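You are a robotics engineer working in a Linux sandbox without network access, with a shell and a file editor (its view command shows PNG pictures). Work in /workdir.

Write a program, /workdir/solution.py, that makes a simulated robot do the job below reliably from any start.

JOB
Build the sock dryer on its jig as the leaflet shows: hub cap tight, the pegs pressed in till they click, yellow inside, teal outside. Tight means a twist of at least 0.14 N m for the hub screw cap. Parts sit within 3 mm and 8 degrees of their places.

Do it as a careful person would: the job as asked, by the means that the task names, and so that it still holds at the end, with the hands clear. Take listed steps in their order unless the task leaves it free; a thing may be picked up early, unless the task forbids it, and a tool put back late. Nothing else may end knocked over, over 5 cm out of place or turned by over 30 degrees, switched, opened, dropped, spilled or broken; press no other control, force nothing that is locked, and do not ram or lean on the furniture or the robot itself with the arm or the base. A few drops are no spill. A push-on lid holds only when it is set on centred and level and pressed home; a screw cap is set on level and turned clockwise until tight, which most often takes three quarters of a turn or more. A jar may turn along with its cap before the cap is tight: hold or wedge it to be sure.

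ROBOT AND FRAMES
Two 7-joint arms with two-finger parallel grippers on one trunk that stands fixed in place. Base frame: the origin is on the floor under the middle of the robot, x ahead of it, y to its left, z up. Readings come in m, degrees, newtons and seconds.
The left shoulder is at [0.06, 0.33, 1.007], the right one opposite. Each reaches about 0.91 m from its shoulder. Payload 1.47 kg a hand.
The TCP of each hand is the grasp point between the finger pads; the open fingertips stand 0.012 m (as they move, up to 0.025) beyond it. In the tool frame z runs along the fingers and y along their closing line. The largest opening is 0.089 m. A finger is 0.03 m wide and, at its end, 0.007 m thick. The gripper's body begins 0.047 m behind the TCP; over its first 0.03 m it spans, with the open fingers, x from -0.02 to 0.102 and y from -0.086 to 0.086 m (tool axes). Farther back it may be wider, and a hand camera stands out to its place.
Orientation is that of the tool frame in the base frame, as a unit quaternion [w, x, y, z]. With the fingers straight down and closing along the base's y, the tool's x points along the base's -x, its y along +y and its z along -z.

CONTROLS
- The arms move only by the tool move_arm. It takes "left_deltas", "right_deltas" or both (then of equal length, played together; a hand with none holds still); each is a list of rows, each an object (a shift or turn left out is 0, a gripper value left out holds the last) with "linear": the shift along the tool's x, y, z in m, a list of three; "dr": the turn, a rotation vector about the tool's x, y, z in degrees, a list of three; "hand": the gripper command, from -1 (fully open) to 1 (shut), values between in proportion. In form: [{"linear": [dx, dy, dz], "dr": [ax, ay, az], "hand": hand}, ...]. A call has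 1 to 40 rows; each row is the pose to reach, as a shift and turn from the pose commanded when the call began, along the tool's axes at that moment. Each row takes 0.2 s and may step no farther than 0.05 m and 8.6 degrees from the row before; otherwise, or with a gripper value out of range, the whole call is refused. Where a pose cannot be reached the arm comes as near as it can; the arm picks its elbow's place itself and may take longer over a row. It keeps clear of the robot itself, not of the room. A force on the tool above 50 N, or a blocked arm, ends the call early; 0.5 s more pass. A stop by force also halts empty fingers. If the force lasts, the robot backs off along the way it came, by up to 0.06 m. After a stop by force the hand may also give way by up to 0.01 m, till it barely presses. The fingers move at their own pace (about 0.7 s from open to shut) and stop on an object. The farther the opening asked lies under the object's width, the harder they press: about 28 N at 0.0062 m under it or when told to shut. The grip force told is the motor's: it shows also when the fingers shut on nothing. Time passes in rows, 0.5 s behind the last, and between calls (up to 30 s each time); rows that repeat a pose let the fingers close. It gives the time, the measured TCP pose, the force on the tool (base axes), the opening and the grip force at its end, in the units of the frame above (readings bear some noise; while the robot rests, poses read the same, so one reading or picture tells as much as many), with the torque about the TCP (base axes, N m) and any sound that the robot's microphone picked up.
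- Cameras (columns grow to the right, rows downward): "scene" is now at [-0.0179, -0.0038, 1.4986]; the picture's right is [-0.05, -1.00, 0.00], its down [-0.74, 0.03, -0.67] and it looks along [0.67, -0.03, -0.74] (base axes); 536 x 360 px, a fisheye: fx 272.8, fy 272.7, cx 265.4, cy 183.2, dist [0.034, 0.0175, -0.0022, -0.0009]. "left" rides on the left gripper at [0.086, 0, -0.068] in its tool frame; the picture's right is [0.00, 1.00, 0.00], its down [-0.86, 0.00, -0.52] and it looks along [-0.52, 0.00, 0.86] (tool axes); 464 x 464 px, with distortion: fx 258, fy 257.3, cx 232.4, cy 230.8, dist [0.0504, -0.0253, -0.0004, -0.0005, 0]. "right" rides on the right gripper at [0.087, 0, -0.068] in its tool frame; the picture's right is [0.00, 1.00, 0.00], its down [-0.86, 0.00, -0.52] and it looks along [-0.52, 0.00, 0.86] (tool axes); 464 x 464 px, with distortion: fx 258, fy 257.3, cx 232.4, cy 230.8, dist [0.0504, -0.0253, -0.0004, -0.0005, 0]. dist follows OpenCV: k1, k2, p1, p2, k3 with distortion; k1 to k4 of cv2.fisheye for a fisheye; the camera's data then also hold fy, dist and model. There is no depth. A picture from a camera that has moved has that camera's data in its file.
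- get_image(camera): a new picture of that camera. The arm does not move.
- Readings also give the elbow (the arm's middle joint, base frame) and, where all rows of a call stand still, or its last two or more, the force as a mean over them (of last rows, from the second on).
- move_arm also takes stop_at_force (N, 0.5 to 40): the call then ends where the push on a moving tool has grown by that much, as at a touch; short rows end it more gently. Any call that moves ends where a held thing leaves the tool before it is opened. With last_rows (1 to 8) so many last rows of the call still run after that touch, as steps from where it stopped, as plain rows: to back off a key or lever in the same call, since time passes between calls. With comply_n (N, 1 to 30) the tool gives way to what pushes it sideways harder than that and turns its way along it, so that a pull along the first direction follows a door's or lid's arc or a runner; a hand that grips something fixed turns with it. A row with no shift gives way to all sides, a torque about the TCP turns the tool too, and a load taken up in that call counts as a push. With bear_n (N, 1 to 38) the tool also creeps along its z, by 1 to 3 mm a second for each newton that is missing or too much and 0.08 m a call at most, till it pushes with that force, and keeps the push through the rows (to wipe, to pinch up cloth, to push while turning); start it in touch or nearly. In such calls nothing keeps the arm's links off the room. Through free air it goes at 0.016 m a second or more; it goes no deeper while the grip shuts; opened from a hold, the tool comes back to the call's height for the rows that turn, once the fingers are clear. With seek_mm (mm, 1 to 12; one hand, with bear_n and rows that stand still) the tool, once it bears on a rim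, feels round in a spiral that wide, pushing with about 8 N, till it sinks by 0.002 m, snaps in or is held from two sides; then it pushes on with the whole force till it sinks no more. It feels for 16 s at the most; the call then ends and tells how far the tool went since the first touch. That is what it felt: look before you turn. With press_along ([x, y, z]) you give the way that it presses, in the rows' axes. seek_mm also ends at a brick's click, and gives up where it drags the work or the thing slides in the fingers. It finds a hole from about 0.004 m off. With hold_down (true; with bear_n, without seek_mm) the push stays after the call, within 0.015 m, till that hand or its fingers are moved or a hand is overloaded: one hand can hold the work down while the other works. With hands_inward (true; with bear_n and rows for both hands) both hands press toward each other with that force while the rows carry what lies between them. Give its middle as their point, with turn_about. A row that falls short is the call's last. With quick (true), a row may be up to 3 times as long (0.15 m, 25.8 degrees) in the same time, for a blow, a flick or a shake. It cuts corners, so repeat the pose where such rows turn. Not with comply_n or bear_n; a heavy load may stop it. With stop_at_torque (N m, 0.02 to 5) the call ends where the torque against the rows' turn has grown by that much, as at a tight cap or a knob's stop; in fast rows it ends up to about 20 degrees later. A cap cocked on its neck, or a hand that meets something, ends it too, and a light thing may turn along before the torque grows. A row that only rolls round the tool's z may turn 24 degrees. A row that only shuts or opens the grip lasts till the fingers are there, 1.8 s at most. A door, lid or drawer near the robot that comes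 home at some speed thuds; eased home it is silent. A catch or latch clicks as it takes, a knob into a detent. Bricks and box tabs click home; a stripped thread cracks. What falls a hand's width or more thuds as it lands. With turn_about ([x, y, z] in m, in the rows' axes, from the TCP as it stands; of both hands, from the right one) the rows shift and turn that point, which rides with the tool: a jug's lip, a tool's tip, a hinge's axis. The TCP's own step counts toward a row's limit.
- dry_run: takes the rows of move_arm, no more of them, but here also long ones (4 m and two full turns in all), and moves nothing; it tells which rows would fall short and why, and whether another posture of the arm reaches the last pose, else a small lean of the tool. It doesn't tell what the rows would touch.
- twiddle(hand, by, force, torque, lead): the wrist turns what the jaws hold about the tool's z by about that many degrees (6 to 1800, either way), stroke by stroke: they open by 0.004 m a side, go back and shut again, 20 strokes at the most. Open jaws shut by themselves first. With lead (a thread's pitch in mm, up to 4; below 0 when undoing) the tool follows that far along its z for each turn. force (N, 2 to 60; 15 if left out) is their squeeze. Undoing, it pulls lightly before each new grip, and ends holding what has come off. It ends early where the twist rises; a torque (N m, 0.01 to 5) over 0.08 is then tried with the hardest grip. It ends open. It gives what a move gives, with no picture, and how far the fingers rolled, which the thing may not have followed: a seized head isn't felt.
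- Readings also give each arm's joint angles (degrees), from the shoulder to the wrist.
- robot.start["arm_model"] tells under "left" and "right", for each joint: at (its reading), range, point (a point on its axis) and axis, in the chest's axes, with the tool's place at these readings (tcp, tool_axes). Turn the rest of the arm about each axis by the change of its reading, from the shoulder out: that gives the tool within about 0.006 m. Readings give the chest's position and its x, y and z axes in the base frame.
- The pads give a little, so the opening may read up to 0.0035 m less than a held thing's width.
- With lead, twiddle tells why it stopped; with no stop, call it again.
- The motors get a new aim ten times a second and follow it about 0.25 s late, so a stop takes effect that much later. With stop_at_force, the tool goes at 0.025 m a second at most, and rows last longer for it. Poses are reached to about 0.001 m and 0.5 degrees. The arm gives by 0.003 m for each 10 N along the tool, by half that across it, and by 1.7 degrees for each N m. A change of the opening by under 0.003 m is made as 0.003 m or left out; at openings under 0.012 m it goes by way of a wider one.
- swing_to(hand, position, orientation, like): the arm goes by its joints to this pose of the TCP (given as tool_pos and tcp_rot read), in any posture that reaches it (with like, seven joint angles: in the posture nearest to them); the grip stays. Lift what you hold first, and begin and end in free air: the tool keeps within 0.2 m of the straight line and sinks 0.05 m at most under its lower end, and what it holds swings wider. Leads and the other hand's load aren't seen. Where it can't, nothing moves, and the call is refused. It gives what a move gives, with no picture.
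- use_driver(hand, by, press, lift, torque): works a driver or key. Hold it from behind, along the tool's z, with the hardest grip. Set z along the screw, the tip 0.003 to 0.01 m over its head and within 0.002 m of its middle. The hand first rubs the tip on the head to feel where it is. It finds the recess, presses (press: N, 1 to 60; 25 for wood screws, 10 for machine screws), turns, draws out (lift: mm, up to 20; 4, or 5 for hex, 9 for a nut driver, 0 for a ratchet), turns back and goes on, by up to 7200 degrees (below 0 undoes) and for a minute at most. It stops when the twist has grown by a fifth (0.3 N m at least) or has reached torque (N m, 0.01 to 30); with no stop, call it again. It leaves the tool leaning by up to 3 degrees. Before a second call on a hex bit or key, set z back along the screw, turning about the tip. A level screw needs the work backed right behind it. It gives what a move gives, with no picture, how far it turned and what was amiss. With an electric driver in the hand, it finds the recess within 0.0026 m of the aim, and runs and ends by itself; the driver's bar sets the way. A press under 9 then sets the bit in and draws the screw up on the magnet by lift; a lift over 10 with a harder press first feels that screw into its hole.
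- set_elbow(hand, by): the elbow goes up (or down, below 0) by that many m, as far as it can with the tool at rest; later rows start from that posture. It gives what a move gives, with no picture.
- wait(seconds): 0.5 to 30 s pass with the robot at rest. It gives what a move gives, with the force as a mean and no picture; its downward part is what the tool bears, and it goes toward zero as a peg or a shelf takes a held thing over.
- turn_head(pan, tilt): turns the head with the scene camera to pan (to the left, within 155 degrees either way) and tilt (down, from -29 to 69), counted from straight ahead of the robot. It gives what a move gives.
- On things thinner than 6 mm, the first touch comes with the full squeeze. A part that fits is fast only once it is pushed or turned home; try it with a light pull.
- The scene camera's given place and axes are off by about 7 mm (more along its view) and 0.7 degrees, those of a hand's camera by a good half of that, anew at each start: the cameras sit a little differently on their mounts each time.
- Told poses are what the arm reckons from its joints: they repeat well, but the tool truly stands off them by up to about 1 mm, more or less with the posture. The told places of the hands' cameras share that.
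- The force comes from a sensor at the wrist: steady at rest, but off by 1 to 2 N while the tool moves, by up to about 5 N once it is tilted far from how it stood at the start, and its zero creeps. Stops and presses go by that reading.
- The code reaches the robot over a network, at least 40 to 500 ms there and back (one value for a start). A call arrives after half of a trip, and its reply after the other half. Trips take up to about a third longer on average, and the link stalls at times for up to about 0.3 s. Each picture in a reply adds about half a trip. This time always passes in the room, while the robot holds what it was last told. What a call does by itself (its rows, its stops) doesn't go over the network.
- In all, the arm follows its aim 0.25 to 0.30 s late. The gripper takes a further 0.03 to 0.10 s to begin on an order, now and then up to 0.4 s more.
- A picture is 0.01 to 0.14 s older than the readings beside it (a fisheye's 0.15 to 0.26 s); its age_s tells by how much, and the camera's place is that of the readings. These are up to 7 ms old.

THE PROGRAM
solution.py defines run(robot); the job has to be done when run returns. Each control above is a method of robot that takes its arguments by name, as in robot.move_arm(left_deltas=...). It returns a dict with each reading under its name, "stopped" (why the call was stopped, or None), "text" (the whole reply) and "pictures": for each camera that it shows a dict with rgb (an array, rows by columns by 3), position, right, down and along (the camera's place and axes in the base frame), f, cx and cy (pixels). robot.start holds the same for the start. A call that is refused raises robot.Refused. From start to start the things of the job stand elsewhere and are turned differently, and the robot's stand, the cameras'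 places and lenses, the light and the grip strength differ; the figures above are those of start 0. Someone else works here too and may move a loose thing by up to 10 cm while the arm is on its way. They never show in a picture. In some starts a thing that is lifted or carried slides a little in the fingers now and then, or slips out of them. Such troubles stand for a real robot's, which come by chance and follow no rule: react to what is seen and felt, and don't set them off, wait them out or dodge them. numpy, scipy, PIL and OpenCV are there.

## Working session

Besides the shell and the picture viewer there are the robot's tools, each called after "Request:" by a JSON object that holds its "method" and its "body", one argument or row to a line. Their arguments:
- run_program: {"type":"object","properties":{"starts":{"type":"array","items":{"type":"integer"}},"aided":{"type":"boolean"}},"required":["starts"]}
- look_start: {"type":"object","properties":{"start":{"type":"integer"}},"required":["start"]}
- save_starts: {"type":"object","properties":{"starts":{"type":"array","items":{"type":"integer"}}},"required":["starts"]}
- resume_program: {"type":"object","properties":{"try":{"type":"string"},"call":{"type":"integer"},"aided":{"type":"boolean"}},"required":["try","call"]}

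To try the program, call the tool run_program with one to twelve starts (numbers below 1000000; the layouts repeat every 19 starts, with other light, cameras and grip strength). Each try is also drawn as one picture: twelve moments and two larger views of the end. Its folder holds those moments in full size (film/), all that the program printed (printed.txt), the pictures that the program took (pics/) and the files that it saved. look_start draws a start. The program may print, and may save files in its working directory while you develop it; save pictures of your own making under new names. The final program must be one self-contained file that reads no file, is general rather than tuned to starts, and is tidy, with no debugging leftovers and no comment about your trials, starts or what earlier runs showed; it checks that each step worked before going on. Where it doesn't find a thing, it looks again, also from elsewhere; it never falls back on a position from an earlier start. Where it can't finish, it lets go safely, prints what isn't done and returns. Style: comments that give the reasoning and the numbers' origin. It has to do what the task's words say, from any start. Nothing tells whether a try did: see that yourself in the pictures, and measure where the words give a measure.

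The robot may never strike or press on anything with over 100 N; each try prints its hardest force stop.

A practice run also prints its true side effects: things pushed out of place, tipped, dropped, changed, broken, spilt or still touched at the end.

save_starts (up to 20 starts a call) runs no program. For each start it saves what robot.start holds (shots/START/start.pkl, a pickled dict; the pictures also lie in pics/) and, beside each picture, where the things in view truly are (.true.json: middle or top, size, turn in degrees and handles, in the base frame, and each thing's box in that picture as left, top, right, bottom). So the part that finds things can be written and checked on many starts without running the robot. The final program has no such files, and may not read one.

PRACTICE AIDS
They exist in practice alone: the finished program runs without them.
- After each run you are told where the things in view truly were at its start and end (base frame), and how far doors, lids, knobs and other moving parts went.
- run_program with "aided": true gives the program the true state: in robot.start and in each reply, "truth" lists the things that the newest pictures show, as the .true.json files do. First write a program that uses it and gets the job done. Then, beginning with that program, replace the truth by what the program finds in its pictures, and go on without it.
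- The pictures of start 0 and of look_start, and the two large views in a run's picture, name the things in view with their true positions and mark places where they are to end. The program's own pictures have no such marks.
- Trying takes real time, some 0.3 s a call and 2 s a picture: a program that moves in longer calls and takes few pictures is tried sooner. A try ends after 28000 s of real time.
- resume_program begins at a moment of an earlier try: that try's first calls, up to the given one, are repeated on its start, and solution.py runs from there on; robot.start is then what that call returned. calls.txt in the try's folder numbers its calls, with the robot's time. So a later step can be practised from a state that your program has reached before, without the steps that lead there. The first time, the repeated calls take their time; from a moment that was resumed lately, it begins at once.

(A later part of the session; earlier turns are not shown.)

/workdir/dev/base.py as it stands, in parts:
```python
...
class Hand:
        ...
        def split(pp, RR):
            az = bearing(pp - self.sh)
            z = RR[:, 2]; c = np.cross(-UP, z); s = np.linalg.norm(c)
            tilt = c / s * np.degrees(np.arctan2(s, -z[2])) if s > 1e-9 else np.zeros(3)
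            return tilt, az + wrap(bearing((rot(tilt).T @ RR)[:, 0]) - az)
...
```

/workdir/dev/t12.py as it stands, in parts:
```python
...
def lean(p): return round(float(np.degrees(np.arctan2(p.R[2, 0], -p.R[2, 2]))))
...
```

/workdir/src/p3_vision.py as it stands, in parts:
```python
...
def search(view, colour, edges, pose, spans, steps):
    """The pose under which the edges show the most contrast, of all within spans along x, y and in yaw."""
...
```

```bash
cd /workdir && cat dev/tr.sh dev/tc.sh dev/ev.sh dev/pics.py dev/trace.py dev/build.sh; ls runs | tail -16; dev/ev.sh 050_start79 | tail -40
```

```text
#!/bin/sh
# tr.sh RUN [from] [to]: the trace without calls and pictures
awk -v a=${2:-0} -v b=${3:-99999} '{n=substr($1,2)+0} n>=a && n<=b' /workdir/runs/$1/trace.txt | grep -v '^#[0-9]*      \|  picture ' | grep -v '(False, ' | cut -c1-150
#!/bin/sh
awk -v a=${2:-0} -v b=${3:-99999} '{n=substr($1,2)+0} n>=a && n<=b' /workdir/runs/$1/trace.txt | sed "s/{'stop_at_force': \([0-9]*\)}/s\1/; s/the force on the tool changed.*//" | cut -c1-190
#!/bin/sh
# ev.sh RUN [a b]: drop-related events
/workdir/dev/tr.sh $1 $2 $3 | grep -E 'DROP|TROUBLE|examine|set_down|slide |press|tighten' | grep -v 'emulated\|fit_one TROUBLE' | sed -E 's/array//g; s/(teal peg|yellow peg|arm) //g; s/ +/ /g; s/\(\(\[[^]]*\]\), //; s/([0-9])\.[0-9]*([] ])/\1\2/g' | cut -c1-100
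exec(open('/workdir/dev/lib.py').read())
L=pks(sys.argv[1]); ns=[int(a) for a in sys.argv[2:]]
sc=2 if len(ns)==1 else 1.4 if len(ns)<=4 else 1
ims=[]
for n in ns:
    im=cv2.resize(L[n][0]['rgb'][...,::-1],(464,464)); im=cv2.resize(im,None,fx=sc,fy=sc,interpolation=cv2.INTER_CUBIC)
    cv2.putText(im,str(n),(5,20),0,0.7,(0,0,255),2); ims.append(im)
tile(ims,min(len(ims),2 if len(ims)<=4 else 3))


# ======== development trace (not part of the final program)
import pickle, time, traceback
np.set_printoptions(precision=1, suppress=True, linewidth=200)
_LOG = []; _T = open('trace.txt', 'w'); _JOB = []; _N = [0]; _LAST = [0]
def _t(*a): print('#%d' % _N[0], *a, file=_T, flush=True)
def _P(p): return '%s/%.1f' % (p.p * 1000, p.yaw)
_call, _picture = Link.call, Link.picture
def call(self, control, **kw):
    _N[0] += 1
    try: r = _call(self, control, **kw)
    except Trouble:
        _N[0] -= 1
        if control == 'swing_to': _t('REFUSED', np.array(kw['position']) * 1000, np.array(kw['like']), 'from', np.array(self.readings[kw['hand'] + '_joint angles']))
        raise
    _LAST[0] = _N[0]
    if control == 'wait': return r
    side = kw.get('hand') or ('left' if 'left_deltas' in kw else 'right')
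    extra = [l[:110] for l in r['text'].split('\n') if not l.startswith(('left_', 'right_', 'chest', 'head', 'time', 'left joints', 'right joints', 'stops so'))]
    opts = {k: v for k, v in kw.items() if k.startswith(('stop', 'bear', 'seek'))}
    rows = kw.get(side + '_deltas', [])
    _t('    ', control[:5], side[0], len(rows), opts or '', np.array(r[side + '_tool_pos']) * 1000, 'F', np.array(r[side + '_contact_force']), 'Tz', r[side + '_ft_torque'][2], 'w', r[side + '_opening'], extra or '')
    return r
def picture(self, camera):
    _N[0] += 1
    reply = self.robot.get_image(camera=camera); p = reply['pictures'][camera]
    h = [h for h in getattr(_JOB[0], 'hands', []) if h.side == camera] if _JOB else []
    info = dict(self.readings, pictures=None, side=camera, arm_model=None, truth=reply.get('truth'))
    if h and hasattr(h[0], 'camera'): info['camera'] = (h[0].camera.p, h[0].camera.R)
    if h: info.update(mount=(h[0].mount.p, h[0].mount.R), white=h[0].white, held=h[0].part and (h[0].part.kind.name, h[0].held.p, h[0].held.R), hub=_JOB[0].hub and (_JOB[0].hub.p, _JOB[0].hub.R))
    with open('log.pks', 'ab') as f: pickle.dump((str(_N[0]), p, info), f)
    _t('  picture', camera)
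    return p
Link.call, Link.picture = call, picture
def _wrap(cls, name, before=None, after=None):
    f = getattr(cls, name)
    def g(*a, **k):
        if before: _t(name, before(*a, **k))
        try: r = f(*a, **k)
        except Trouble as e:
            _t(name, 'TROUBLE', e); raise
        if after: _t(name, '->', after(r, *a, **k))
        return r
    setattr(cls, name, g)
def _lean(p): return round(float(np.degrees(np.arctan2(p.R[2, 0], -p.R[2, 2]))))
_wrap(Bench, 'calibrate', after=lambda r, s, h: (h.side, r is not None, h.mount.p * 1000, np.round(rotvec(h.mount.R) * 10), _P(s.hub)))
_wrap(Bench, 'survey', after=lambda r, s: ' '.join('%s%s' % (p.kind.name[0], _P(p.pose) if p.kind in (ARM, CAP) else '') for p in s.parts))
_wrap(Job, 'plan', after=lambda r, s, k: r and (k.name, r.hand.side, _P(r.part.pose), 'slot %.0f' % wrap(s.hub.yaw + 60 * r.slot), 'yaw %.0f' % (r.part.pose * r.held.inverse).yaw, 'lean', _lean(r.part.pose * r.held.inverse), r.turn))
_wrap(Job, 'measure', after=lambda r, s, h, p, pose: (r, _P(p.pose)))
_wrap(Job, 'hub_shift', after=lambda r, *a: r * 1000)
_wrap(Hand, 'touch', after=lambda r, h, p, *a: '%.1f' % (r * 1000))
_wrap(Job, 'lower', after=lambda r, s, h, p, *a: '%.1f' % ((r.p - p.p)[2] * 1000))
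def _Q(p): return '%s %s rest%d%s yaw %.0f' % (p.kind.name, p.middle * 1000, p.kind.rests.index(p.rest), ' askew %s' % p.pose.R[2] if p.askew else '', bearing(p.pose.R @ p.kind.axis) if not p.stands else p.pose.yaw)
_wrap(Job, 'set_down', before=lambda s, h, g: (_Q(Part(h.part.kind, g)), h.side, _lean(h.part.pose * h.held.inverse), _lean(g * h.held.inverse), h.opening))
_wrap(Job, 'relay', after=lambda r, s, p: r)
_wrap(Bench, 'examine', after=lambda r, s, k, pl: (pl * 1000, r and _Q(s.parts[-1])))
_spot = spot_fallen
def spot_fallen(c, k, p):
    t = time.process_time(); m = _spot(c, k, p); _t('spot_fallen', len(c), '%.2f %.2f %.0fs' % (m.score, m.seen, time.process_time() - t)); return m
_wrap(Job, 'fit_seated_arm', after=lambda r, s, v, slot: _P(s.seat(ARM, slot).inverse * r))
_wrap(Hand, 'press', after=lambda r, h, p: (r, 'dz %.1f' % ((h.pose.p - p.p)[2] * 1000), h.force))
_wrap(Hand, 'ease', before=lambda h, p: ((h.aim.p - h.pose.p) * 1000, rotvec(h.aim.R @ h.pose.R.T)), after=lambda r, h, p: ((h.pose.p - p.p) * 1000, rotvec(h.pose.R @ p.R.T), h.force))
_wrap(Job, 'slide', before=lambda s, h, p, st, w, b: (_P(p.pose), w * 1000, b, 'tilt %.0f yaw %.0f' % (np.degrees(np.arccos(-st.R[2, 2])), st.yaw)), after=lambda r, s, h, p, *a: _P(p.pose))
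def _freeze(x):
    if isinstance(x, Pose): return ('@pose', x.p, x.R)
    if isinstance(x, Kind): return ('@kind', x.name)
    if isinstance(x, Part): return ('@part', id(x), _freeze(vars(x)))
    if isinstance(x, Hand): return ('@hand', x.side)
    if isinstance(x, dict): return ('@dict', [(_freeze(k), _freeze(v)) for k, v in x.items()])
    if isinstance(x, (list, tuple, set)): return ('@' + type(x).__name__, [_freeze(v) for v in x])
    return x
def _thaw(x, job, parts={}):
    if not isinstance(x, tuple): return x
    if x[0] == '@pose': return Pose(*x[1:])
    if x[0] == '@kind': return next(k for k in (ARM, CAP, YELLOW, TEAL) if k.name == x[1])
    if x[0] == '@part':
        if x[1] not in parts: parts[x[1]] = Part.__new__(Part); vars(parts[x[1]]).update(_thaw(x[2], job))
        return parts[x[1]]
    if x[0] == '@hand': return next(h for h in job.hands if h.side == x[1])
    if x[0] == '@dict': return {_thaw(k, job): _thaw(v, job) for k, v in x[1]}
    return dict(list=list, tuple=tuple, set=set)[x[0][1:]](_thaw(v, job) for v in x[1])
def _save(s, *a):
    state = _freeze([{k: v for k, v in vars(s).items() if k not in ('link', 'room', 'hands', 'dice')}, vars(s.room)]
                    + [{k: getattr(h, k) for k in ('aim', 'part', 'held', 'camera', 'mount', 'white')} for h in s.hands])
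    with open('states.pks', 'ab') as f: pickle.dump((_LAST[0], state), f)
    return 'STATE %d %s t=%.0f' % (_LAST[0], a[0].name if a else '', s.link.readings['time_s'])
def _restore(s, state):
    for obj, d in zip([s, s.room] + s.hands, _thaw(state, s)): vars(obj).update(d)
    s.troubles = 0
    if s.holes: s.note_hole(Part(TEAL, level(s.holes[0])))
_wrap(Job, 'fit_one', before=_save); _wrap(Job, 'tighten', before=_save, after=lambda *a: '')
_hold = Job.check_hold
def check_hold(s, h, v):
    b = h.held; _hold(s, h, v); d = b.inverse * h.held; _t('hold', d.p * 1000, rotvec(d.R))
Job.check_hold = check_hold
_fit = fit
def fit(views, colour, model, spread, reaches, start=0):
    m = _fit(views, colour, model, spread, reaches, start)
    if not any(f.name in ('spot_parts', 'calibrate', 'check_hold') for f in traceback.extract_stack()): _t('  fit', m.value, '%.2f %.2f' % (m.score, m.seen))
    return m
_init = Job.__init__
def init(s, robot): _JOB[:] = [s]; _init(s, robot)
Job.__init__ = init
_call2 = Link.call
def call2(self, control, **kw):
    if control != 'swing_to' or not _JOB: return _call2(self, control, **kw)
    h = next(h for h in _JOB[0].hands if h.side == kw['hand']); a = h.reading('joint angles'); t = self.readings['time_s']
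    r = _call2(self, control, **kw); b = h.reading('joint angles')
    js = np.linspace(a, b, 40); way = np.array([h.forward(j)[0].p for j in js])
    g = min(min(h.gap(h.forward(j)[0], h.opening, load=h.load), h.room.gap(h.links(j))) for j in js)
    _t('  %s gap %.0f' % ('SWING' if g < 0.012 else 'swing', g * 1000), np.int32(a), np.int32(b), 'off', int(np.abs(b - kw['like']).max()), 'stray %.0f sag %.0f' % (1000 * np.linalg.norm(way - np.linspace(way[0], way[-1], 40), axis=1).max(), 1000 * (way[[0, -1], 2].min() - way[:, 2].min())), 'dt %.1f' % (r['time_s'] - t))
    return r
Link.call = call2
#!/bin/sh
# build.sh [dev files...] : concatenates the sources (and any development files) into solution.py
cd /workdir
python3 - "$@" <<'PY'
import sys
parts=[open('src/%s.py'%n).read().strip('\n') for n in ('p1_geometry','p3_vision','p2_hand','p4_job')]
open('solution.py','w').write('\n\n\n'.join(parts)+'\n'+''.join(open(f).read() for f in sys.argv[1:]))
PY
python3 -m py_compile solution.py && rm -rf __pycache__
047_start76
048_start79
049_start101
049_start86
049_start87
049_start88
049_start89
049_start90
049_start91
050_start101
050_start63
050_start70
050_start77
050_start79
050_start80
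050_start83
#165 slide ('[852 205 729]/99.5', ([-137.9, 115.7, 0 ]), 0.025, 'tilt 24 yaw 28')
#183 slide -> [717 317 729]/99.5
#196 hub_shift TROUBLE the left hand was stopped in a swing
#268 examine -> False)
#299 examine -> '[750 282 738] rest1 yaw 68')
#308 set_down ('[673 428 738] rest1 yaw 90', 'left', 0, 0, 0.0132)
#326 set_down ('[557 3 816] rest0 yaw -170', 'left', 52, 159, 0.0132)
#382 set_down ('[556 2 816] rest0 yaw -171', 'left', 23, 23, 0.0119)
#464 examine -> False)
#464 examine -> False)
#479 examine -> False)
#479 slide ('[517 296 728]/89.5', ([20., 0., 0]), 0.025, 'tilt 0 yaw 4')
#496 slide -> [536 296 729]/89.5
#522 slide ('[614 309 728]/100.0', ([20., 0., 0]), 0.025, 'tilt 0 yaw 5')
#541 slide -> [635 309 729]/99.8
#636 examine -> False)
#636 examine -> False)
#650 examine -> False)
#719 examine -> False)
#719 examine -> False)
#733 examine -> False)
#802 examine -> False)
#802 examine -> False)
#816 examine -> False)
#886 examine -> False)
#886 examine -> False)
#900 examine -> False)
#969 examine -> False)
#969 examine -> False)
#983 examine -> False)
```

```bash
cd /workdir && dev/tc.sh 050_start79 340 400 | grep -v 'swing gap' | cut -c1-170; dev/tr.sh 050_start79 400 480 | grep -v 'swing gap\| fit ' | cut -c1-200
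```

```text
#340      swing l 0  [514.7  35.9 881.1] F [-0.9  0.2 -0.5] Tz -0.08 w 0.0241 
#341      swing l 0  [536.   24.9 882.2] F [-0.8  0.4 -0.6] Tz -0.01 w 0.0241 
#342      swing l 0  [585.7   7.7 882.7] F [-0.7  0.4 -0.5] Tz 0.06 w 0.0241 
#343      move_ l 1  [585.8   7.7 883.1] F [-0.6  0.5 -0.3] Tz 0.06 w 0.0241 
#345   picture left
#345   fit [-0.1 -0.4 -0.2  0.   0.   0.4] 0.99 1.00
#345 measure -> (True, '[620.7  13.5 807.8]/-170.6')
#346      move_ l 1  [585.6   7.7 864.4] F [-0.6  0.3 -0.1] Tz 0.05 w 0.0241 
#347      move_ l 6 s6 [585.1   7.8 838.3] F [-0.7  0.3 -0.1] Tz 0.05 w 0.0241 
#348      move_ l 2  [585.1   7.9 838.3] F [-0.7  0.4  0. ] Tz 0.06 w 0.0119 
#349      move_ l 6 s6 [585.1   7.7 865.4] F [-0.5  0.4 -0.5] Tz 0.04 w 0.0119 
#351   picture left
#351 hold [ 0.1 -0.1 -0.1] [ 0.  -0.   0.2]
#352      swing l 0  [673.1  -6.7 939.2] F [-0.6 -0.4 -0.5] Tz 0.05 w 0.0119 
#353      swing l 0  [673.1  -6.8 898.8] F [-0.4 -0.5 -0.4] Tz 0.05 w 0.0119 
#354      move_ l 1  [673.   -6.8 898.7] F [-0.6 -0.5 -0.4] Tz 0.05 w 0.0119 
#356   picture left
#356 hold [-0.3  0.   1.7] [ 0.   3.3 -0. ]
#356   fit [-0.1 -0.4 -0.1  0.   0.  -0.3] 0.99 0.98
#356 hub_shift -> [-0.3 -0.3 -0.1]
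#357      swing l 0  [761.5  -0.9 891.9] F [-0.4 -0.6 -0.3] Tz 0.05 w 0.0119 
#358      move_ l 5 s6 [762.1  -0.3 871.1] F [-0.6 -0.7 -0.3] Tz 0.07 w 0.0119 
#359      move_ l 3 s6 [761.5  -0.4 858.9] F [-0.6 -0.7 -0.3] Tz 0.08 w 0.0119 
#359 lower -> 0.0
#360      move_ l 13 s4 [762.   -0.3 844.8] F [-0.4 -1.2  0.2] Tz 0.08 w 0.0119 ['stopped in row 11 (left hand): 
#361      move_ l 6 s4 [762.3  -0.6 843.4] F [-0.4 -0.8  0.3] Tz 0.07 w 0.0119 ['stopped in row 5 (left hand): 
#361 touch -> 4.6
#362      move_ l 3  [762.3  -0.3 846.8] F [-0.6 -0.5 -0.4] Tz 0.05 w 0.0119 
#363      move_ l 2  [762.2  -1.8 847.4] F [-0.6 -0.6 -0.3] Tz 0.06 w 0.0119 
#364      move_ l 7 s4 [763.   -1.  844.7] F [-0.6 -0.6  0.1] Tz 0.06 w 0.0119 ['stopped in row 5 (left hand): 
#365      move_ l 5 s4 [763.1  -1.1 843.2] F [-0.8 -0.2 -0.3] Tz 0.05 w 0.0119 ['stopped in row 4 (left hand): 
#365 touch -> 4.4
#366      move_ l 3  [762.7  -1.1 847.9] F [-0.5 -0.6 -0.4] Tz 0.06 w 0.0119 
#367      move_ l 2  [759.1   0.4 847.7] F [-0.5 -0.6 -0.4] Tz 0.06 w 0.0119 
#368      move_ l 7 s4 [759.3   0.6 847.4] F [-0.7 -0.5  0.4] Tz 0.06 w 0.0119 ['stopped in row 4 (left hand): 
#369      move_ l 7 s4 [759.8   0.4 846.5] F [-0.5 -1.  -0.5] Tz 0.08 w 0.0119 ['stopped in row 4 (left hand): 
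#369 touch -> 7.7
#370      move_ l 3  [759.9   0.7 851.1] F [-0.5 -0.6 -0.3] Tz 0.06 w 0.0119 
#371      move_ l 2  [765.   -1.5 851.4] F [-0.5 -0.7 -0.4] Tz 0.07 w 0.0119 
#372      move_ l 8 s4 [764.8  -1.6 847.9] F [-0.8 -0.5  0.7] Tz 0.06 w 0.0119 ['stopped in row 5 (left hand): 
#373      move_ l 7 s4 [764.9  -1.6 847.9] F [-0.6 -0.5  0.6] Tz 0.06 w 0.0119 ['stopped in row 4 (left hand): 
#373 touch -> 9.1
#374      move_ l 3  [764.8  -2.5 851.7] F [-0.6 -0.7 -0.5] Tz 0.06 w 0.0119 
#375      move_ l 2  [762.9  -1.9 851.9] F [-0.4 -0.6 -0.2] Tz 0.05 w 0.0119 
#376      move_ l 9 s4 [763.3  -1.8 847.7] F [-0.7 -0.4  0.6] Tz 0.06 w 0.0119 ['stopped in row 6 (left hand): 
#377      move_ l 7 s4 [763.1  -1.7 847.7] F [-0.7 -0.4  0.6] Tz 0.06 w 0.0119 ['stopped in row 4 (left hand): 
#377 touch -> 8.9
#378      move_ l 3  [762.8  -1.5 851.6] F [-0.6 -0.8 -0.3] Tz 0.07 w 0.0119 
#379      move_ l 2  [761.8  -0.6 852.1] F [-0.6 -0.6  0. ] Tz 0.06 w 0.0119 
#380      move_ l 9 s4 [761.7  -0.4 845.4] F [-0.6 -0.6 -0.3] Tz 0.06 w 0.0119 ['stopped in row 7 (left hand): 
#381      move_ l 6 s4 [762.2  -0.5 845.9] F [-0.6 -0.7 -0.4] Tz 0.06 w 0.0119 ['stopped in row 4 (left hand): 
#381 touch -> 7.1
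#381 fit_one TROUBLE the arm does not go down on its pin
#382      move_ l 7 s6 [761.8  -0.6 876.2] F [-0.5 -0.6 -0.3] Tz 0.05 w 0.0119 
#382 set_down ('arm [556.9   2.9 816.6] rest0 yaw -171', 'left', 23, 23, 0.0119)
#383      move_ l 1  [760.5  -0.7 898. ] F [-0.6 -0.6 -0.4] Tz 0.05 w 0.0119 
#384      move_ l 1  [762.3  -0.4 901.5] F [-0.7 -0.7 -0.5] Tz 0.06 w 0.0119 
#385      swing l 0  [762.4  -1.2 919.8] F [-0.4 -0.7 -0.8] Tz 0.07 w 0.0119 
#386      swing l 0  [586.4   7.3 906.7] F [-0.7  0.4 -0.5] Tz 0.05 w 0.0119 
#387      swing l 0  [586.8   7.4 867.3] F [-0.9  0.1 -0.1] Tz 0.04 w 0.0119 
#388      move_ l 1  [586.6   7.6 866.6] F [-0.7  0.4 -0.4] Tz 0.07 w 0.0119 
#389      move_ l 3 s6 [586.7   7.8 854.1] F [-0.5  0.3 -0.3] Tz 0.05 w 0.0119 
#389 lower -> 0.0
#390      move_ l 11 s4 [586.6   7.9 843.6] F [-0.6  0.6  0.4] Tz 0.05 w 0.0119 ['stopped in row 9 (left hand): 
#391      move_ l 5 s4 [586.5   8.  843.6] F [-0.7  0.8  0.4] Tz 0.05 w 0.0119 ['stopped in row 3 (left hand): 
#391 touch -> 4.8
#392      move_ l 2  [586.5   8.  843.6] F [-0.6  0.4 -0.3] Tz 0.06 w 0.0241 
#393      move_ l 3 s6 [586.5   8.  858. ] F [-0.5  0.6 -0.5] Tz 0.06 w 0.0241 
#394      move_ l 2  [586.6   7.7 883.8] F [-0.5  0.3 -0.4] Tz 0.05 w 0.0241 
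#395      swing l 0  [550.7 447.4 970.1] F [-0.5 -0.1 -0.3] Tz 0.03 w 0.0241 
#396      swing l 0  [ 225.8  615.5 1056.7] F [-0.6 -0.1 -0.4] Tz 0.02 w 0.0241 
#397      move_ l 1  [ 225.8  615.5 1056.7] F [-0.6  0.  -0.5] Tz 0.02 w 0.0241 
#398      swing r 0  [ 441.6 -474.9 1002.5] F [-0.5  0.3 -0.2] Tz -0.01 w 0.0888 
#399      swing r 0  [ 486.6 -187.9  947.7] F [-0.4  0.6 -0.2] Tz -0.05 w 0.0888 
#400      move_ r 1  [ 486.6 -188.1  947.8] F [-0.2  0.1 -0.2] Tz -0.02 w 0.0888 
#426 survey -> t t y y t t y t t y y y c[ 898.  -186.4  729.9]/0.0 a[517.  296.4 728.8]/89.5 a[614.8 309.3 728.5]/100.0
#464 spot_fallen 3 0.81 0.93 6s
#464 examine -> (array([947.3, -15.2, 730. ]), False)
#464 examine -> (array([994.1,  61.8, 730. ]), False)
#479 spot_fallen 3 0.95 0.94 7s
#479 examine -> (array([956.5, 240.4, 730. ]), False)
#479 fit_one STATE 478 arm t=726
#479 plan -> None
#479 slide ('[517.  296.4 728.8]/89.5', array([20.,  0.,  0.]), 0.025, 'tilt 0 yaw 4')
```

```bash
cd /workdir && python3 dev/pics.py 050_start79 351 356 && cp /tmp/v.png /tmp/v1.png; dev/tc.sh 050_start79 426 480 | grep picture | tr '\n' ' '; dev/tr.sh 050_start79 0 360 | grep 'plan\|hold\|touch'
```

```text
#426   picture left #434   picture right #438   picture right #446   picture left #450   picture left #458   picture right #461   picture right #464   picture right #472   picture left #475   picture left #479   picture left #84 plan -> ('arm', 'left', '[667.1 277.9 730.1]/89.1', 'slot -90', 'yaw 89', 'lean', 25, 0)
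#96 hold [0.6 0.  0.1] [-0.  -0.1 -0. ]
#102 hold [-0.  0.  0.] [ 0.   0.1 -0. ]
#106 touch -> 0.4
#111 plan -> ('arm', 'left', '[722.2 301.7 729.5]/94.4', 'slot 30', 'yaw 94', 'lean', 25, 0)
#124 hold [0.1 0.3 0.1] [ 0.   0.1 -0.3]
#130 hold [-0.   0.1 -0.1] [-0. -0.  0.]
#134 touch -> -0.2
#139 plan -> ('arm', 'left', '[786.  282.1 729.8]/100.6', 'slot 90', 'yaw -79', 'lean', 15, 0)
#151 hold [-0.8 -0.1  1.3] [0.  0.8 0.2]
#157 hold [ 0.1  0.  -0.2] [ 0.  -0.1 -0. ]
#160 touch -> 0.7
#165 plan -> None
#174 touch -> 0.2
#183 plan -> ('arm', 'left', '[717.6 317.6 729.7]/99.5', 'slot -30', 'yaw 100', 'lean', 20, 0)
#194 hold [0.3 0.1 0. ] [-0.  -0.1  0. ]
#313 touch -> -0.3
#334 touch -> 0.5
#338 plan -> ('arm', 'left', '[621.5  14.2 808. ]/-170.0', 'slot -30', 'yaw -170', 'lean', 20, 0)
#351 hold [ 0.1 -0.1 -0.1] [ 0.  -0.   0.2]
#356 hold [-0.3  0.   1.7] [ 0.   3.3 -0. ]
```

View /tmp/v1.png

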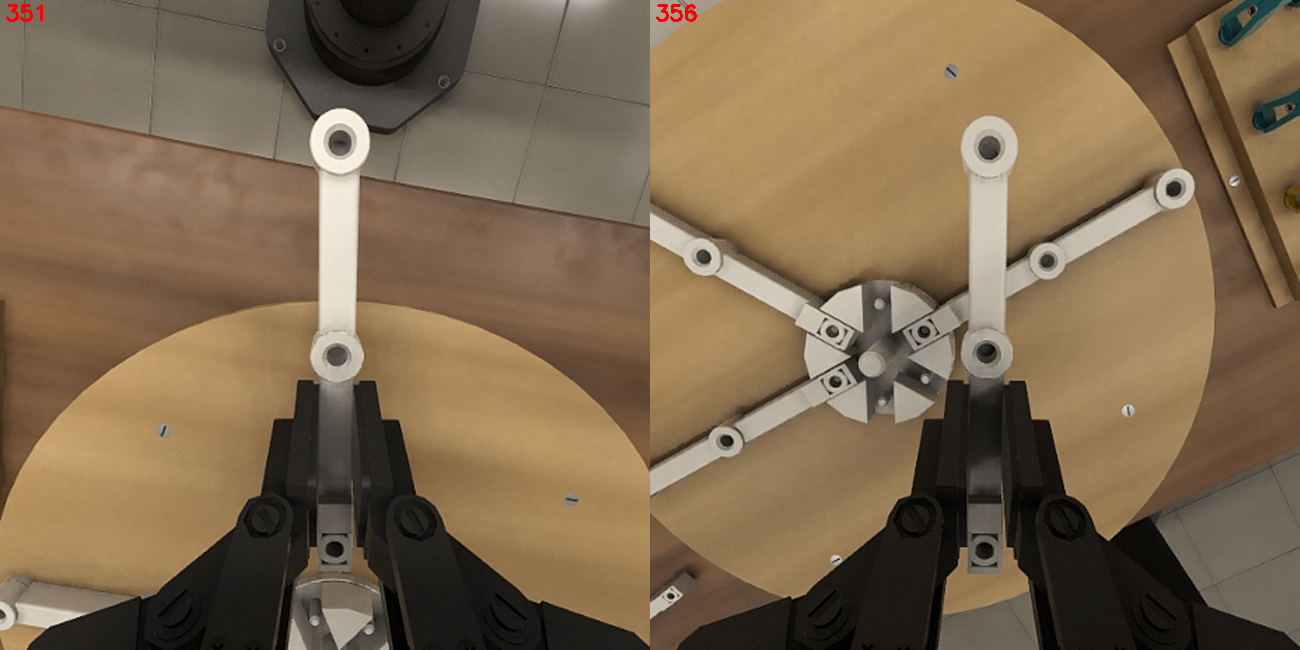

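```bash
cd /workdir && for r in 63 83 80; do echo == $r; dev/tr.sh 050_start$r | grep -v 'swing gap\| fit ' | grep -B22 'fit_one TROUBLE.*socket' | grep 'plan\|touch\|lower\|TROUBLE\|seated' | cut -c1-130 | sed 's/touch -> //' | tr '\n' ';' | cut -c1-1100; echo; done
```

```text
== 63
#316 -0.9;#398 plan -> ('yellow peg', 'left', '[587.8 266.4 799.9]/45.4', 'slot 135', 'yaw 45', 'lean', 0, 180);#417 fit_seated_arm -> [ 1.9 -1.3 -0.5]/0.9;#420 lower -> 0.0;#422 10.5;#426 10.5;#430 10.3;#434 11.4;#438 12.5;#442 12.5;#446 12.6;#450 12.5;#454 12.4;#458 12.4;#462 10.4;#466 10.3;#468 fit_one TROUBLE the yellow peg does not find its socket;

== 83
#317 -1.4;#406 plan -> ('yellow peg', 'right', '[ 605.2 -312.9  800.3]/-0.2', 'slot 90', 'yaw -0', 'lean', 48, 0);#429 fit_seated_arm -> [-0.5 -1.3  0.4]/0.7;#432 lower -> 0.0;#434 9.4;#438 9.5;#442 9.7;#446 9.5;#450 9.7;#454 9.6;#458 11.6;#462 11.5;#466 11.6;#470 11.5;#474 11.6;#478 11.6;#480 fit_one TROUBLE the yellow peg does not find its socket;

== 80
#716 fit_seated_arm -> [ 0.3  1.2 -0.1]/-0.9;#719 lower -> 0.0;#721 8.2;#736 plan -> ('teal peg', 'right', '[ 766.3 -312.6  801.4]/0.2', 'slot -90', 'yaw 0', 'lean', 3, 180);#754 fit_seated_arm -> [-0.4 -1.2 -1.3]/0.3;#759 lower -> 0.0;#761 10.6;#765 10.6;#769 10.8;#773 11.1;#777 10.8;#781 10.6;#785 10.9;#785 fit_one TROUBLE the teal peg does not find its socket;
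```

```bash
cd /workdir && dev/tc.sh 050_start63 398 490 | grep -v 'swing gap\|move_ l [23]  ' | sed 's/\[.stopped in row/st/; s/Tz.* w / w/; s/(left hand)://' | cut -c1-120
```

```text
#398 tighten -> 
#398 fit_one STATE 398 yellow peg t=755
#398 plan -> ('yellow peg', 'left', '[587.8 266.4 799.9]/45.4', 'slot 135', 'yaw 45', 'lean', 0, 180)
#400      move_ l 1  [478.8 524.8 909. ] F [-0.5 -0.4 -0.2]  w0.024 
#401      swing l 0  [588.4 266.4 859.7] F [-0.3  0.1  0.6]  w0.024 
#402      move_ l 4 s6 [588.1 266.5 839.8] F [-0.3 -0.2  0.5]  w0.024 
#404   picture left
#404   fit [ 0.2 -0.3  0.3  0.   0.  -0.2] 0.94 1.00
#404 measure -> (True, '[588.9 267.1 800.2]/45.2')
#405      move_ l 1  [589.4 267.1 834.8] F [-0.3  0.4  0.6]  w0.024 
#406      move_ l 9 s6 [588.5 267.5 794.2] F [-0.7  0.1  0.5]  w0.024 
#408      move_ l 6 s6 [589.3 267.3 823. ] F [-0.5  0.2  0.4]  w0.012 
#410   picture left
#410 hold [0. 0. 0.] [0. 0. 0.]
#412      swing l 0  [587.9 267.5 905.5] F [0.  0.3 0.3]  w0.012 
#413      swing l 0  [415.1 623.7 982.8] F [-0.2  0.   0.1]  w0.012 
#414      swing l 0  [415.1 624.4 937.2] F [-0.3 -0.1  0.5]  w0.012 
#415      move_ l 4 s6 [414.9 624.  917.2] F [-0.3 -0.1  0.4]  w0.012 
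#417   picture left
#417 hold [0. 0. 0.] [0. 0. 0.]
#417   fit [ 1.9 -1.3 -0.5  0.   0.   0.9] 1.00 0.76
#417 fit_seated_arm -> [ 1.9 -1.3 -0.5]/0.9
#419      move_ l 3 s6 [415.1 590.  918.3] F [-0.3  0.   0.3]  w0.012 
#420      move_ l 16 s4 [414.  590.2 887.8] F [0.  0.2 0.4]  w0.012 
#420 lower -> 0.0
#421      move_ l 11 s4 [414.2 589.9 883.4] F [ 0.6 -0.6  0.1]  w0.012 st 4  
#422      move_ l 8 s4 [414.7 590.2 882.4] F [ 0.1 -0.2  0.2]  w0.012 st 3  
#422 touch -> 10.5
#425      move_ l 10 s4 [415.7 589.2 882.6] F [-0.4  0.2  1.2]  w0.012 st 5  
#426      move_ l 8 s4 [415.6 589.  882.4] F [-0.2  0.3  0.2]  w0.012 st 3  
#426 touch -> 10.5
#429      move_ l 10 s4 [413.4 590.  883.4] F [-0.2  0.2  0.5]  w0.012 st 5  
#430      move_ l 8 s4 [413.2 590.2 882.2] F [-0.2 -0.2  0.4]  w0.012 st 3  
#430 touch -> 10.3
#433      move_ l 10 s4 [417.5 588.  883.7] F [-0.4 -0.2  0.4]  w0.012 st 4  
#434      move_ l 8 s4 [416.8 587.8 883.3] F [-0.6 -0.5  0.9]  w0.012 st 3  
#434 touch -> 11.4
#437      move_ l 10 s4 [412.3 592.7 884.4] F [-0.2  0.2  1.1]  w0.012 st 4  
#438      move_ l 9 s4 [412.6 592.8 884.4] F [-0.5  0.2  0.4]  w0.012 st 3  
#438 touch -> 12.5
#441      move_ l 11 s4 [412.7 591.4 884.4] F [-0.5 -0.1  0.6]  w0.012 st 5  
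#442      move_ l 9 s4 [413.  591.6 884.4] F [-0.4  0.   0.3]  w0.012 st 3  
#442 touch -> 12.5
#445      move_ l 11 s4 [414.6 589.6 884.5] F [-0.2  0.3  0.4]  w0.012 st 5  
#446      move_ l 9 s4 [414.5 589.6 884.5] F [-0.2  0.1  0.6]  w0.012 st 3  
#446 touch -> 12.6
#449      move_ l 11 s4 [416.  588.6 884.4] F [-0.6  0.1  0.7]  w0.012 st 5  
#450      move_ l 9 s4 [416.  588.5 884.4] F [-0.6  0.4  0.5]  w0.012 st 3  
#450 touch -> 12.5
#453      move_ l 11 s4 [418.8 586.  884.3] F [-0.2  0.2  0.8]  w0.012 st 5  
#454      move_ l 9 s4 [418.6 585.9 884.3] F [-0.3  0.   0.7]  w0.012 st 3  
#454 touch -> 12.4
#457      move_ l 11 s4 [417.  587.3 884.3] F [-0.4  0.   1. ]  w0.012 st 5  
#458      move_ l 9 s4 [417.3 587.4 884.3] F [0.  0.2 0.5]  w0.012 st 3  
#458 touch -> 12.4
#461      move_ l 11 s4 [410.5 593.9 882.3] F [-0.4  0.1  1. ]  w0.012 st 6  
#462      move_ l 8 s4 [410.6 594.2 882.3] F [ 0.  -0.2  0.6]  w0.012 st 3  
#462 touch -> 10.4
#465      move_ l 11 s4 [408.3 595.3 882.2] F [-0.6  0.3  0.8]  w0.012 st 6  
#466      move_ l 8 s4 [407.9 595.  882.2] F [-0.4  0.2  0.9]  w0.012 st 3  
#466 touch -> 10.3
#468 fit_one TROUBLE the yellow peg does not find its socket
#469      move_ l 7 s6 [407.7 596.6 918.9] F [-0.1 -0.2  0.3]  w0.012 
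#469 set_down ('yellow peg [588.9 267.1 763. ] rest0 yaw 45', 'left', 0, 0, 0.012)
#470      move_ l 1  [408.2 595.7 942.9] F [-0.4 -0.1  0.3]  w0.012 
#471      swing l 0  [407.1 595.7 982.6] F [-0.1  0.3  0.1]  w0.012 
#472      swing l 0  [589.3 266.6 892.2] F [-0.2  0.3  0.6]  w0.012 
#473      swing l 0  [588.7 267.5 872.6] F [-0.1  0.2  0.4]  w0.012 
#474      move_ l 1  [588.8 267.3 853.2] F [ 0.  -0.1  0.9]  w0.012 
#475      move_ l 3 s6 [588.6 267.5 840.5] F [0.  0.2 0.4]  w0.012 
#476      move_ l 16 s4 [589.1 267.4 810.3] F [-0.2  0.1  0.5]  w0.012 
#476 lower -> 0.0
#477      move_ l 11 s4 [589.2 267.2 796.3] F [-0.4  0.4  0.9]  w0.012 st 11  
#477 touch -> 1.4
#479      move_ l 3 s6 [588.7 267.4 810.3] F [-0.8  0.   0.3]  w0.024 
#482      move_ l 1  [588.3 269.  860.9] F [-0.2  0.1  0.3]  w0.0888 
#483      swing l 0  [459.7 251.  947.9] F [-0.2 -0.1  0.5]  w0.0888 
#484      move_ l 1  [460.1 250.9 947.9] F [-0.4 -0.2  0.7]  w0.0888 
#486   picture left
#487      swing l 0  [653.9 334.4 947.5] F [-0.7 -0.2  0.6]  w0.0888 
#488      move_ l 1  [653.6 334.1 947.8] F [-0.4 -0.4  0.6]  w0.0888 
#490   picture left
```

```bash
cd /workdir && dev/tc.sh 050_start83 406 495 | grep -B1 'touch\|lower' | grep -v '^--' | sed 's/\[.stopped in row/st/; s/Tz.* w / w/; s/(left hand)://;s/(right hand)://' | cut -c1-90 | paste - - | sed 's/  */ /g'; echo; dev/tc.sh 050_start80 736 830 | grep -B1 'touch\|lower' | grep -v '^--' | sed 's/\[.stopped in row/st/; s/Tz.* w / w/; s/(left hand)://;s/(right hand)://' | cut -c1-90 | paste - - | sed 's/  */ /g'; dev/tr.sh 050_start80 736 1000 | grep 'TROUBLE\|set_down\|examine\|plan' | cut -c1-130
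```

```text
#432 move_ r 16 s4 [711. 113.1 900.1] F [-0.6 -1.7 -0.7] w0.012 	#432 lower -> 0.0
#434 move_ r 7 s4 [711.3 113.3 893.1] F [-0.4 -1.4 -0.3] w0.012 st 4 	#434 touch -> 9.4
#438 move_ r 7 s4 [710.8 115.3 893.2] F [-0.5 -1.4 -0.2] w0.012 st 4 	#438 touch -> 9.5
#442 move_ r 7 s4 [710.6 111.9 893.4] F [-0.3 -1.6 -0.3] w0.012 st 4 	#442 touch -> 9.7
#446 move_ r 7 s4 [711. 116.6 893.2] F [-0.2 -1.4 -0.1] w0.012 st 4 	#446 touch -> 9.5
#450 move_ r 8 s4 [711. 111.7 893.4] F [-0.2 1. -0.8] w0.012 st 4 	#450 touch -> 9.7
#454 move_ r 7 s4 [711.4 117.8 893.3] F [-0.2 -1.6 -0.6] w0.012 st 4 	#454 touch -> 9.6
#458 move_ r 8 s4 [710.9 106.7 895.3] F [-0.2 -1.6 -0.1] w0.012 st 4 	#458 touch -> 11.6
#462 move_ r 8 s4 [710.6 113.1 895.2] F [-0.2 -1.6 0. ] w0.012 st 4 	#462 touch -> 11.5
#466 move_ r 8 s4 [711.1 115.9 895.3] F [-0.2 -1.7 0.1] w0.012 st 4 	#466 touch -> 11.6
#470 move_ r 8 s4 [710.8 117.6 895.2] F [ 0.1 -1.4 -0.1] w0.012 st 4 	#470 touch -> 11.5
#474 move_ r 8 s4 [710.6 121.1 895.3] F [ 0.2 -1.7 -0.1] w0.012 st 4 	#474 touch -> 11.6
#478 move_ r 8 s4 [710.8 119.4 895.3] F [-0.3 -1.5 -0.1] w0.012 st 4 	#478 touch -> 11.6
#488 move_ r 16 s4 [ 596.9 -311.4 821.4] F [ 0.3 -2.7 -1.1] w0.012 	#488 lower -> 0.0
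#489 move_ r 11 s4 [ 597.5 -311.9 807.3] F [ 1.1 -2.8 0.4] w0.012 st 10 	#489 touch -> 1.8

#759 move_ r 16 s4 [ 710.1 -124.5 888.9] F [-0.1 -0.1 -0.4] w0.0121 	#759 lower -> 0.0
#761 move_ r 8 s4 [ 710.4 -124.4 884.2] F [-0.5 -0.2 -0.3] w0.0121 st 4 	#761 touch -> 10.6
#765 move_ r 8 s4 [ 709.3 -122.5 884.2] F [-0.9 0.3 -0.5] w0.0121 st 4 	#765 touch -> 10.6
#769 move_ r 8 s4 [ 710. -126.4 884.4] F [-0.5 0.4 -0.1] w0.0121 st 4 	#769 touch -> 10.8
#773 move_ r 8 s4 [ 710.4 -121.7 884.7] F [-0.2 -1.9 0.4] w0.0121 st 3 	#773 touch -> 11.1
#777 move_ r 8 s4 [ 709.7 -127.2 884.4] F [-0.5 0.9 0. ] w0.0121 st 4 	#777 touch -> 10.8
#781 move_ r 8 s4 [ 710.5 -120.9 884.2] F [-0.4 -2.5 -0.3] w0.0121 st 3 	#781 touch -> 10.6
#785 move_ r 8 s4 [ 709.7 -127.7 884.5] F [-0.7 2.9 -0.3] w0.0121 st 4 	#785 touch -> 10.9
#792 move_ r 16 s4 [ 767.1 -312.1 812.7] F [-0.6 0.4 0. ] w0.0121 	#792 lower -> 0.0
#794 move_ r 4 s4 [ 767.9 -312.5 798.8] F [-0.7 -0.1 0.6] w0.0121 st 4 	#794 touch -> 2.0
#736 plan -> ('teal peg', 'right', '[ 766.3 -312.6  801.4]/0.2', 'slot -90', 'yaw 0', 'lean', 3, 180)
#785 fit_one TROUBLE the teal peg does not find its socket
#786 set_down ('teal peg [ 767.  -312.5  764.1] rest0 yaw -0', 'right', 3, 3, 0.0121)
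#827 plan -> ('teal peg', 'right', '[ 766.3 -312.2  801.2]/-0.1', 'slot -90', 'yaw -0', 'lean', 6, 180)
#845 fit_one TROUBLE the right hand was stopped in a swing
#928 examine -> (array([ 677.3, -132. ,  731.3]), 'teal peg [ 677.6 -117.   737.3] rest3 yaw -87')
#928 plan -> ('teal peg', 'right', '[ 766.2 -270.3  801.3]/-0.9', 'slot -90', 'yaw -1', 'lean', 12, 180)
#964 plan -> ('teal peg', 'right', '[ 766.2 -228.9  801.3]/-0.0', 'slot 150', 'yaw -0', 'lean', 3, 180)
```

```bash
cd /workdir && for r in 63:468 83:480; do dev/tr.sh 050_start${r%:*} ${r#*:} 9999 | grep 'plan\|seated\|touch\|press ->' | head -12 | cut -c1-110; echo; done; cat > /tmp/st.py <<'E'
import re,glob,collections
for f in sorted(glob.glob('/workdir/runs/0[345]*/trace.txt')):
    run=f.split('/')[-2]
    if run[:3] not in('037','046','049','050'): continue
    cur=None; out=[]
    for l in open(f):
        if 'fit_seated_arm ->' in l: cur=[]
        elif cur is not None and 'touch ->' in l: cur.append(float(l.split('->')[1]))
        elif cur is not None and ('press ->' in l or 'TROUBLE' in l):
            out.append((cur,'press -> (True' in l)); cur=None
    f1=[c[0] for c,ok in out if len(c)==1]
    print(run, 'single %d: %.1f..%.1f'%(len(f1),min(f1 or [0]),max(f1 or [0])), [(c,ok) for c,ok in out if len(c)!=1 or not ok] or '')
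E
python3 /tmp/st.py | cut -c1-260
```

```text
#477 touch -> 1.4
#507 plan -> ('yellow peg', 'left', '[588.6 266.6 799.9]/45.7', 'slot -45', 'yaw 46', 'lean', 0, 0)
#525 fit_seated_arm -> [ 1.4  0.1 -0.4]/0.3
#530 touch -> 8.4
#536 press -> (True, 'dz 1.0', array([-0.5, -0.4, 15.4]))
#540 plan -> ('yellow peg', 'left', '[618.  236.7 799.7]/45.7', 'slot 135', 'yaw 46', 'lean', 0, 180)
#558 fit_seated_arm -> [-0.2 -0.8 -0.5]/-4.0
#563 touch -> 8.2
#570 press -> (True, 'dz 0.5', array([-1.9, -0.2, 21. ]))
#574 plan -> ('yellow peg', 'left', '[626.5 304.3 799.5]/44.7', 'slot -105', 'yaw 45', 'lean', 0, 180)
#592 fit_seated_arm -> [ 0.  -1.7 -0.3]/0.4
#597 touch -> 7.4

#489 touch -> 1.8
#522 plan -> ('yellow peg', 'right', '[ 604.6 -312.8  800.3]/-0.6', 'slot 90', 'yaw -1', 'lean', 48, 0)
#545 fit_seated_arm -> [-2.1 -0.5  0.4]/2.6
#550 touch -> 6.9
#562 press -> (True, 'dz -2.6', array([ 0.7, -2.1, 23.5]))
#566 plan -> ('yellow peg', 'right', '[ 604.9 -270.7  800.2]/0.2', 'slot -30', 'yaw 0', 'lean', 48, 0)
#586 fit_seated_arm -> [ 1.4 -0.7  0.5]/-0.8
#591 touch -> 8.2
#601 press -> (True, 'dz 0.2', array([ 1.7, -3.6, 18.2]))
#605 plan -> ('yellow peg', 'right', '[ 605.2 -227.9  800.2]/0.2', 'slot 30', 'yaw 0', 'lean', 36, 0)
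#624 fit_seated_arm -> [ 0.6 -0.7  0.9]/-1.2
#629 touch -> 7.1

037_start65 single 11: 6.9..8.5 [([9.6, 9.4, 11.6, 10.7, 9.5], True)]
037_start66 single 12: 5.5..8.3 
037_start67 single 12: 6.3..8.5 
037_start68 single 12: 6.2..8.6 
037_start69 single 12: 4.9..7.9 
037_start70 single 10: 5.8..8.2 [([], False)]
037_start71 single 12: 6.7..8.3 
037_start72 single 12: 5.0..7.6 
037_start73 single 12: 7.0..8.9 
037_start74 single 12: 5.5..9.0 
037_start75 single 12: 5.6..8.0 
046_start76 single 12: -3.9..8.4 [([-3.9], False)]
046_start77 single 10: 5.6..8.3 [([10.0, 10.1, 10.0, 13.4, 10.5, 13.2, 10.4], True), ([9.0, 8.8], True)]
046_start78 single 12: 6.2..8.8 
046_start79 single 11: 6.2..8.6 
046_start80 single 4: 6.8..8.6 [([9.1, 9.2, 8.5], True)]
046_start81 single 12: 5.7..8.9 
046_start82 single 0: 0.0..0.0 
046_start83 single 12: 6.6..8.6 
046_start84 single 12: 5.8..7.8 
046_start85 single 12: 5.6..8.3 
049_start101 single 11: 5.1..7.5 
049_start86 single 12: 5.6..8.7 
049_start87 single 12: 6.0..8.3 
049_start88 single 12: 6.1..8.8 
049_start89 single 12: 5.8..8.5 
049_start90 single 12: 5.7..8.3 
049_start91 single 11: 7.4..8.5 [([9.1, 8.8], True)]
050_start101 single 12: 5.5..8.2 
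050_start63 single 12: 7.3..8.4 [([10.5, 10.5, 10.3, 11.4, 12.5, 12.5, 12.6, 12.5, 12.4, 12.4, 10.4, 10.3], False)]
050_start70 single 11: 5.2..8.5 [([9.1, 9.0], True)]
050_start77 single 12: 5.8..7.8 
050_start79 single 0: 0.0..0.0 
050_start80 single 9: 6.8..9.0 [([9.3, 9.4, 9.7, 10.2, 9.0], True), ([10.6, 10.6, 10.8, 11.1, 10.8, 10.6, 10.9], False), ([9.2, 9.2, 8.9], True), ([9.2, 9.3, 9.2, 9.6, 11.7, 9.4], True)]
050_start83 single 11: 6.5..8.2 [([9.4, 9.5, 9.7, 9.5, 9.7, 9.6, 11.6, 11.5, 11.6, 11.5, 11.6, 11.6], False), ([9.1, 9.3, 12.1, 9.4, 12.1, 9.0], True)]
```

```bash
cd /workdir && cat > /tmp/st.py <<'E'
import re,glob,sys
for run in sys.argv[1:]:
    cur=None; last=None
    for l in open('/workdir/runs/%s/trace.txt'%run):
        m=re.search(r'move_ . +(\d+).*?\[ *([-\d.]+) +([-\d.]+) +([-\d.]+) *\] F \[ *([-\d.]+) +([-\d.]+) +([-\d.]+)',l)
        if ' plan ->' in l: lean=re.search(r"'lean', (-?\d+)",l); lean=lean and lean.group(1); kind=l.split("'")[1][0] if lean else ''
        if m: last=(float(m.group(4)),float(m.group(7)))
        if 'touch ->' in l: h=float(l.split('->')[1]); z0,f0=last; cur=[]
        elif m and cur is not None: cur.append((last[0]-z0,last[1]-f0))
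        elif 'press ->' in l:
            print(run[-2:],kind,lean,h,' '.join('%.1f/%.0f'%c for c in cur[:9]))
E
python3 /tmp/st.py 050_start80 050_start63 046_start77 | cut -c1-120
```

```text
80 y 48 9.0 0.0/3 0.2/5 -0.2/8 -1.6/10 -1.9/13 -2.5/14 -2.8/16 -3.1/19 -3.5/20
80 y 48 9.0 0.0/3 -0.1/5 -0.8/8 -1.3/10 -2.3/12 -2.7/15 -2.9/17 -3.3/20 -3.7/22
80 y 36 8.5 0.0/2 -0.3/5 -0.8/6 -2.2/8 -2.4/10 -2.7/13 -3.2/14 -3.3/16 -3.7/18
80 y 12 6.9 0.0/3 -0.1/6 -1.1/8 -1.7/11 -5.5/10
80 y 9 8.8 0.0/3 -0.3/6 -0.9/9 -2.4/11 -2.5/13 -2.9/16 -3.4/20 -3.7/21 -4.1/24
80 y 0 8.4 0.0/3 -0.7/7 -2.0/9 -2.4/12 -2.6/14 -3.3/18 -3.7/20 -7.8/18
80 t 60 8.4 0.0/3 -0.1/5 -1.2/7 -1.8/9 -2.3/12 -2.9/14 -6.6/15
80 t 60 6.8 0.0/3 -0.4/5 -1.4/6 -1.9/9 -2.2/10 -2.8/13 -3.2/15 -7.1/14
80 t 57 8.2 0.2/2 -0.1/4 -0.9/6 -2.0/8 -2.2/10 -2.8/11 -3.1/13 -3.4/15 -3.8/16
80 t 12 9.0 0.0/4 -0.5/6 -1.0/8 -2.0/11 -2.3/12 -2.7/16 -3.2/18 -3.8/21 -7.9/19
80 t 3 8.9 -0.1/3 -0.2/6 -0.7/9 -1.9/11 -2.4/14 -2.9/16 -3.3/19 -3.7/22 -4.2/24
80 t 0 9.4 0.0/4 -0.7/7 -2.2/9 -3.0/12 -3.5/15 -3.7/18 -4.3/21 -8.1/19
63 y 0 8.4 -0.1/4 -1.2/7 -1.9/10 -2.7/14 -3.2/18 -7.4/14
63 y 0 8.2 0.0/4 -0.8/9 -2.1/11 -2.6/16 -3.0/19 -3.5/22 -7.7/20
63 y 0 7.4 0.0/5 -1.3/9 -2.3/10 -2.9/16 -3.4/20 -4.1/24 -8.1/20
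63 y 0 7.3 0.0/5 -1.7/6 -2.1/9 -3.2/12 -7.2/9
63 y 0 7.3 -0.1/6 -1.5/9 -2.2/12 -3.0/17 -6.9/14
63 y 0 7.7 -0.2/4 -1.8/6 -2.3/9 -2.8/13 -3.3/16 -7.5/14
63 t 0 7.9 0.1/5 -1.0/8 -2.1/11 -2.6/15 -3.4/18 -3.8/21 -8.2/17
63 t 0 7.6 -0.1/6 -1.4/8 -1.9/12 -2.6/15 -3.3/19 -7.5/16
63 t 0 8.1 -0.1/4 -0.7/8 -1.9/9 -2.4/12 -2.9/16 -3.7/18 -4.0/22 -8.0/20
63 t 0 8.2 -0.1/4 -0.9/7 -2.3/9 -2.8/13 -3.1/15 -3.6/18 -4.1/21 -4.4/24 -8.3/22
63 t 0 7.9 -0.3/5 -1.7/7 -2.4/12 -3.2/16 -4.0/21 -8.0/19
63 t 0 8.2 0.1/4 -0.9/7 -2.2/8 -2.6/12 -3.1/14 -3.6/17 -4.2/20 -4.7/23 -8.1/22
77 y 48 10.4 0.0/3 -1.3/4 -1.8/7 -2.4/9 -3.1/12 -7.2/11
77 y 48 8.0 -0.1/2 -0.5/5 -1.0/7 -2.2/8 -2.5/11 -2.7/13 -3.1/16 -3.5/18 -3.8/20
77 y 36 6.5 0.0/2 -0.8/4 -1.2/6 -1.6/8 -2.1/10 -2.9/12 -6.6/11
77 y 9 7.4 0.0/3 -0.4/6 -1.5/8 -1.8/11 -2.5/14 -2.9/16 -3.3/19 -3.7/21 -7.6/19
77 y 9 5.6 -0.1/4 -0.5/7 -1.3/9 -1.9/12 -5.8/10
77 y 0 8.3 0.0/4 -0.6/7 -1.3/10 -2.6/11 -2.7/14 -3.4/18 -3.6/19 -4.2/23 -4.6/25
77 t 60 8.8 0.2/3 -0.2/5 -1.3/6 -1.8/8 -2.2/11 -2.7/12 -3.4/14 -3.8/16 -7.2/15
77 t 57 7.0 0.0/3 -0.3/5 -1.3/6 -2.0/8 -2.3/10 -2.7/12 -3.4/14 -7.3/13
77 t 57 6.7 -0.1/2 -0.2/4 -1.5/5 -1.7/7 -2.1/8 -2.5/10 -2.9/12 -3.3/14 -7.2/12
77 t 3 6.0 0.2/4 -0.1/7 -0.9/8 -1.8/12 -5.4/10
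77 t 3 7.9 0.0/4 -0.4/7 -1.2/9 -2.3/12 -2.7/14 -3.1/17 -3.5/20 -3.9/22 -3.9/24
77 t 3 6.2 0.0/4 -0.3/6 -1.2/10 -2.2/12 -2.8/16 -6.4/13
```

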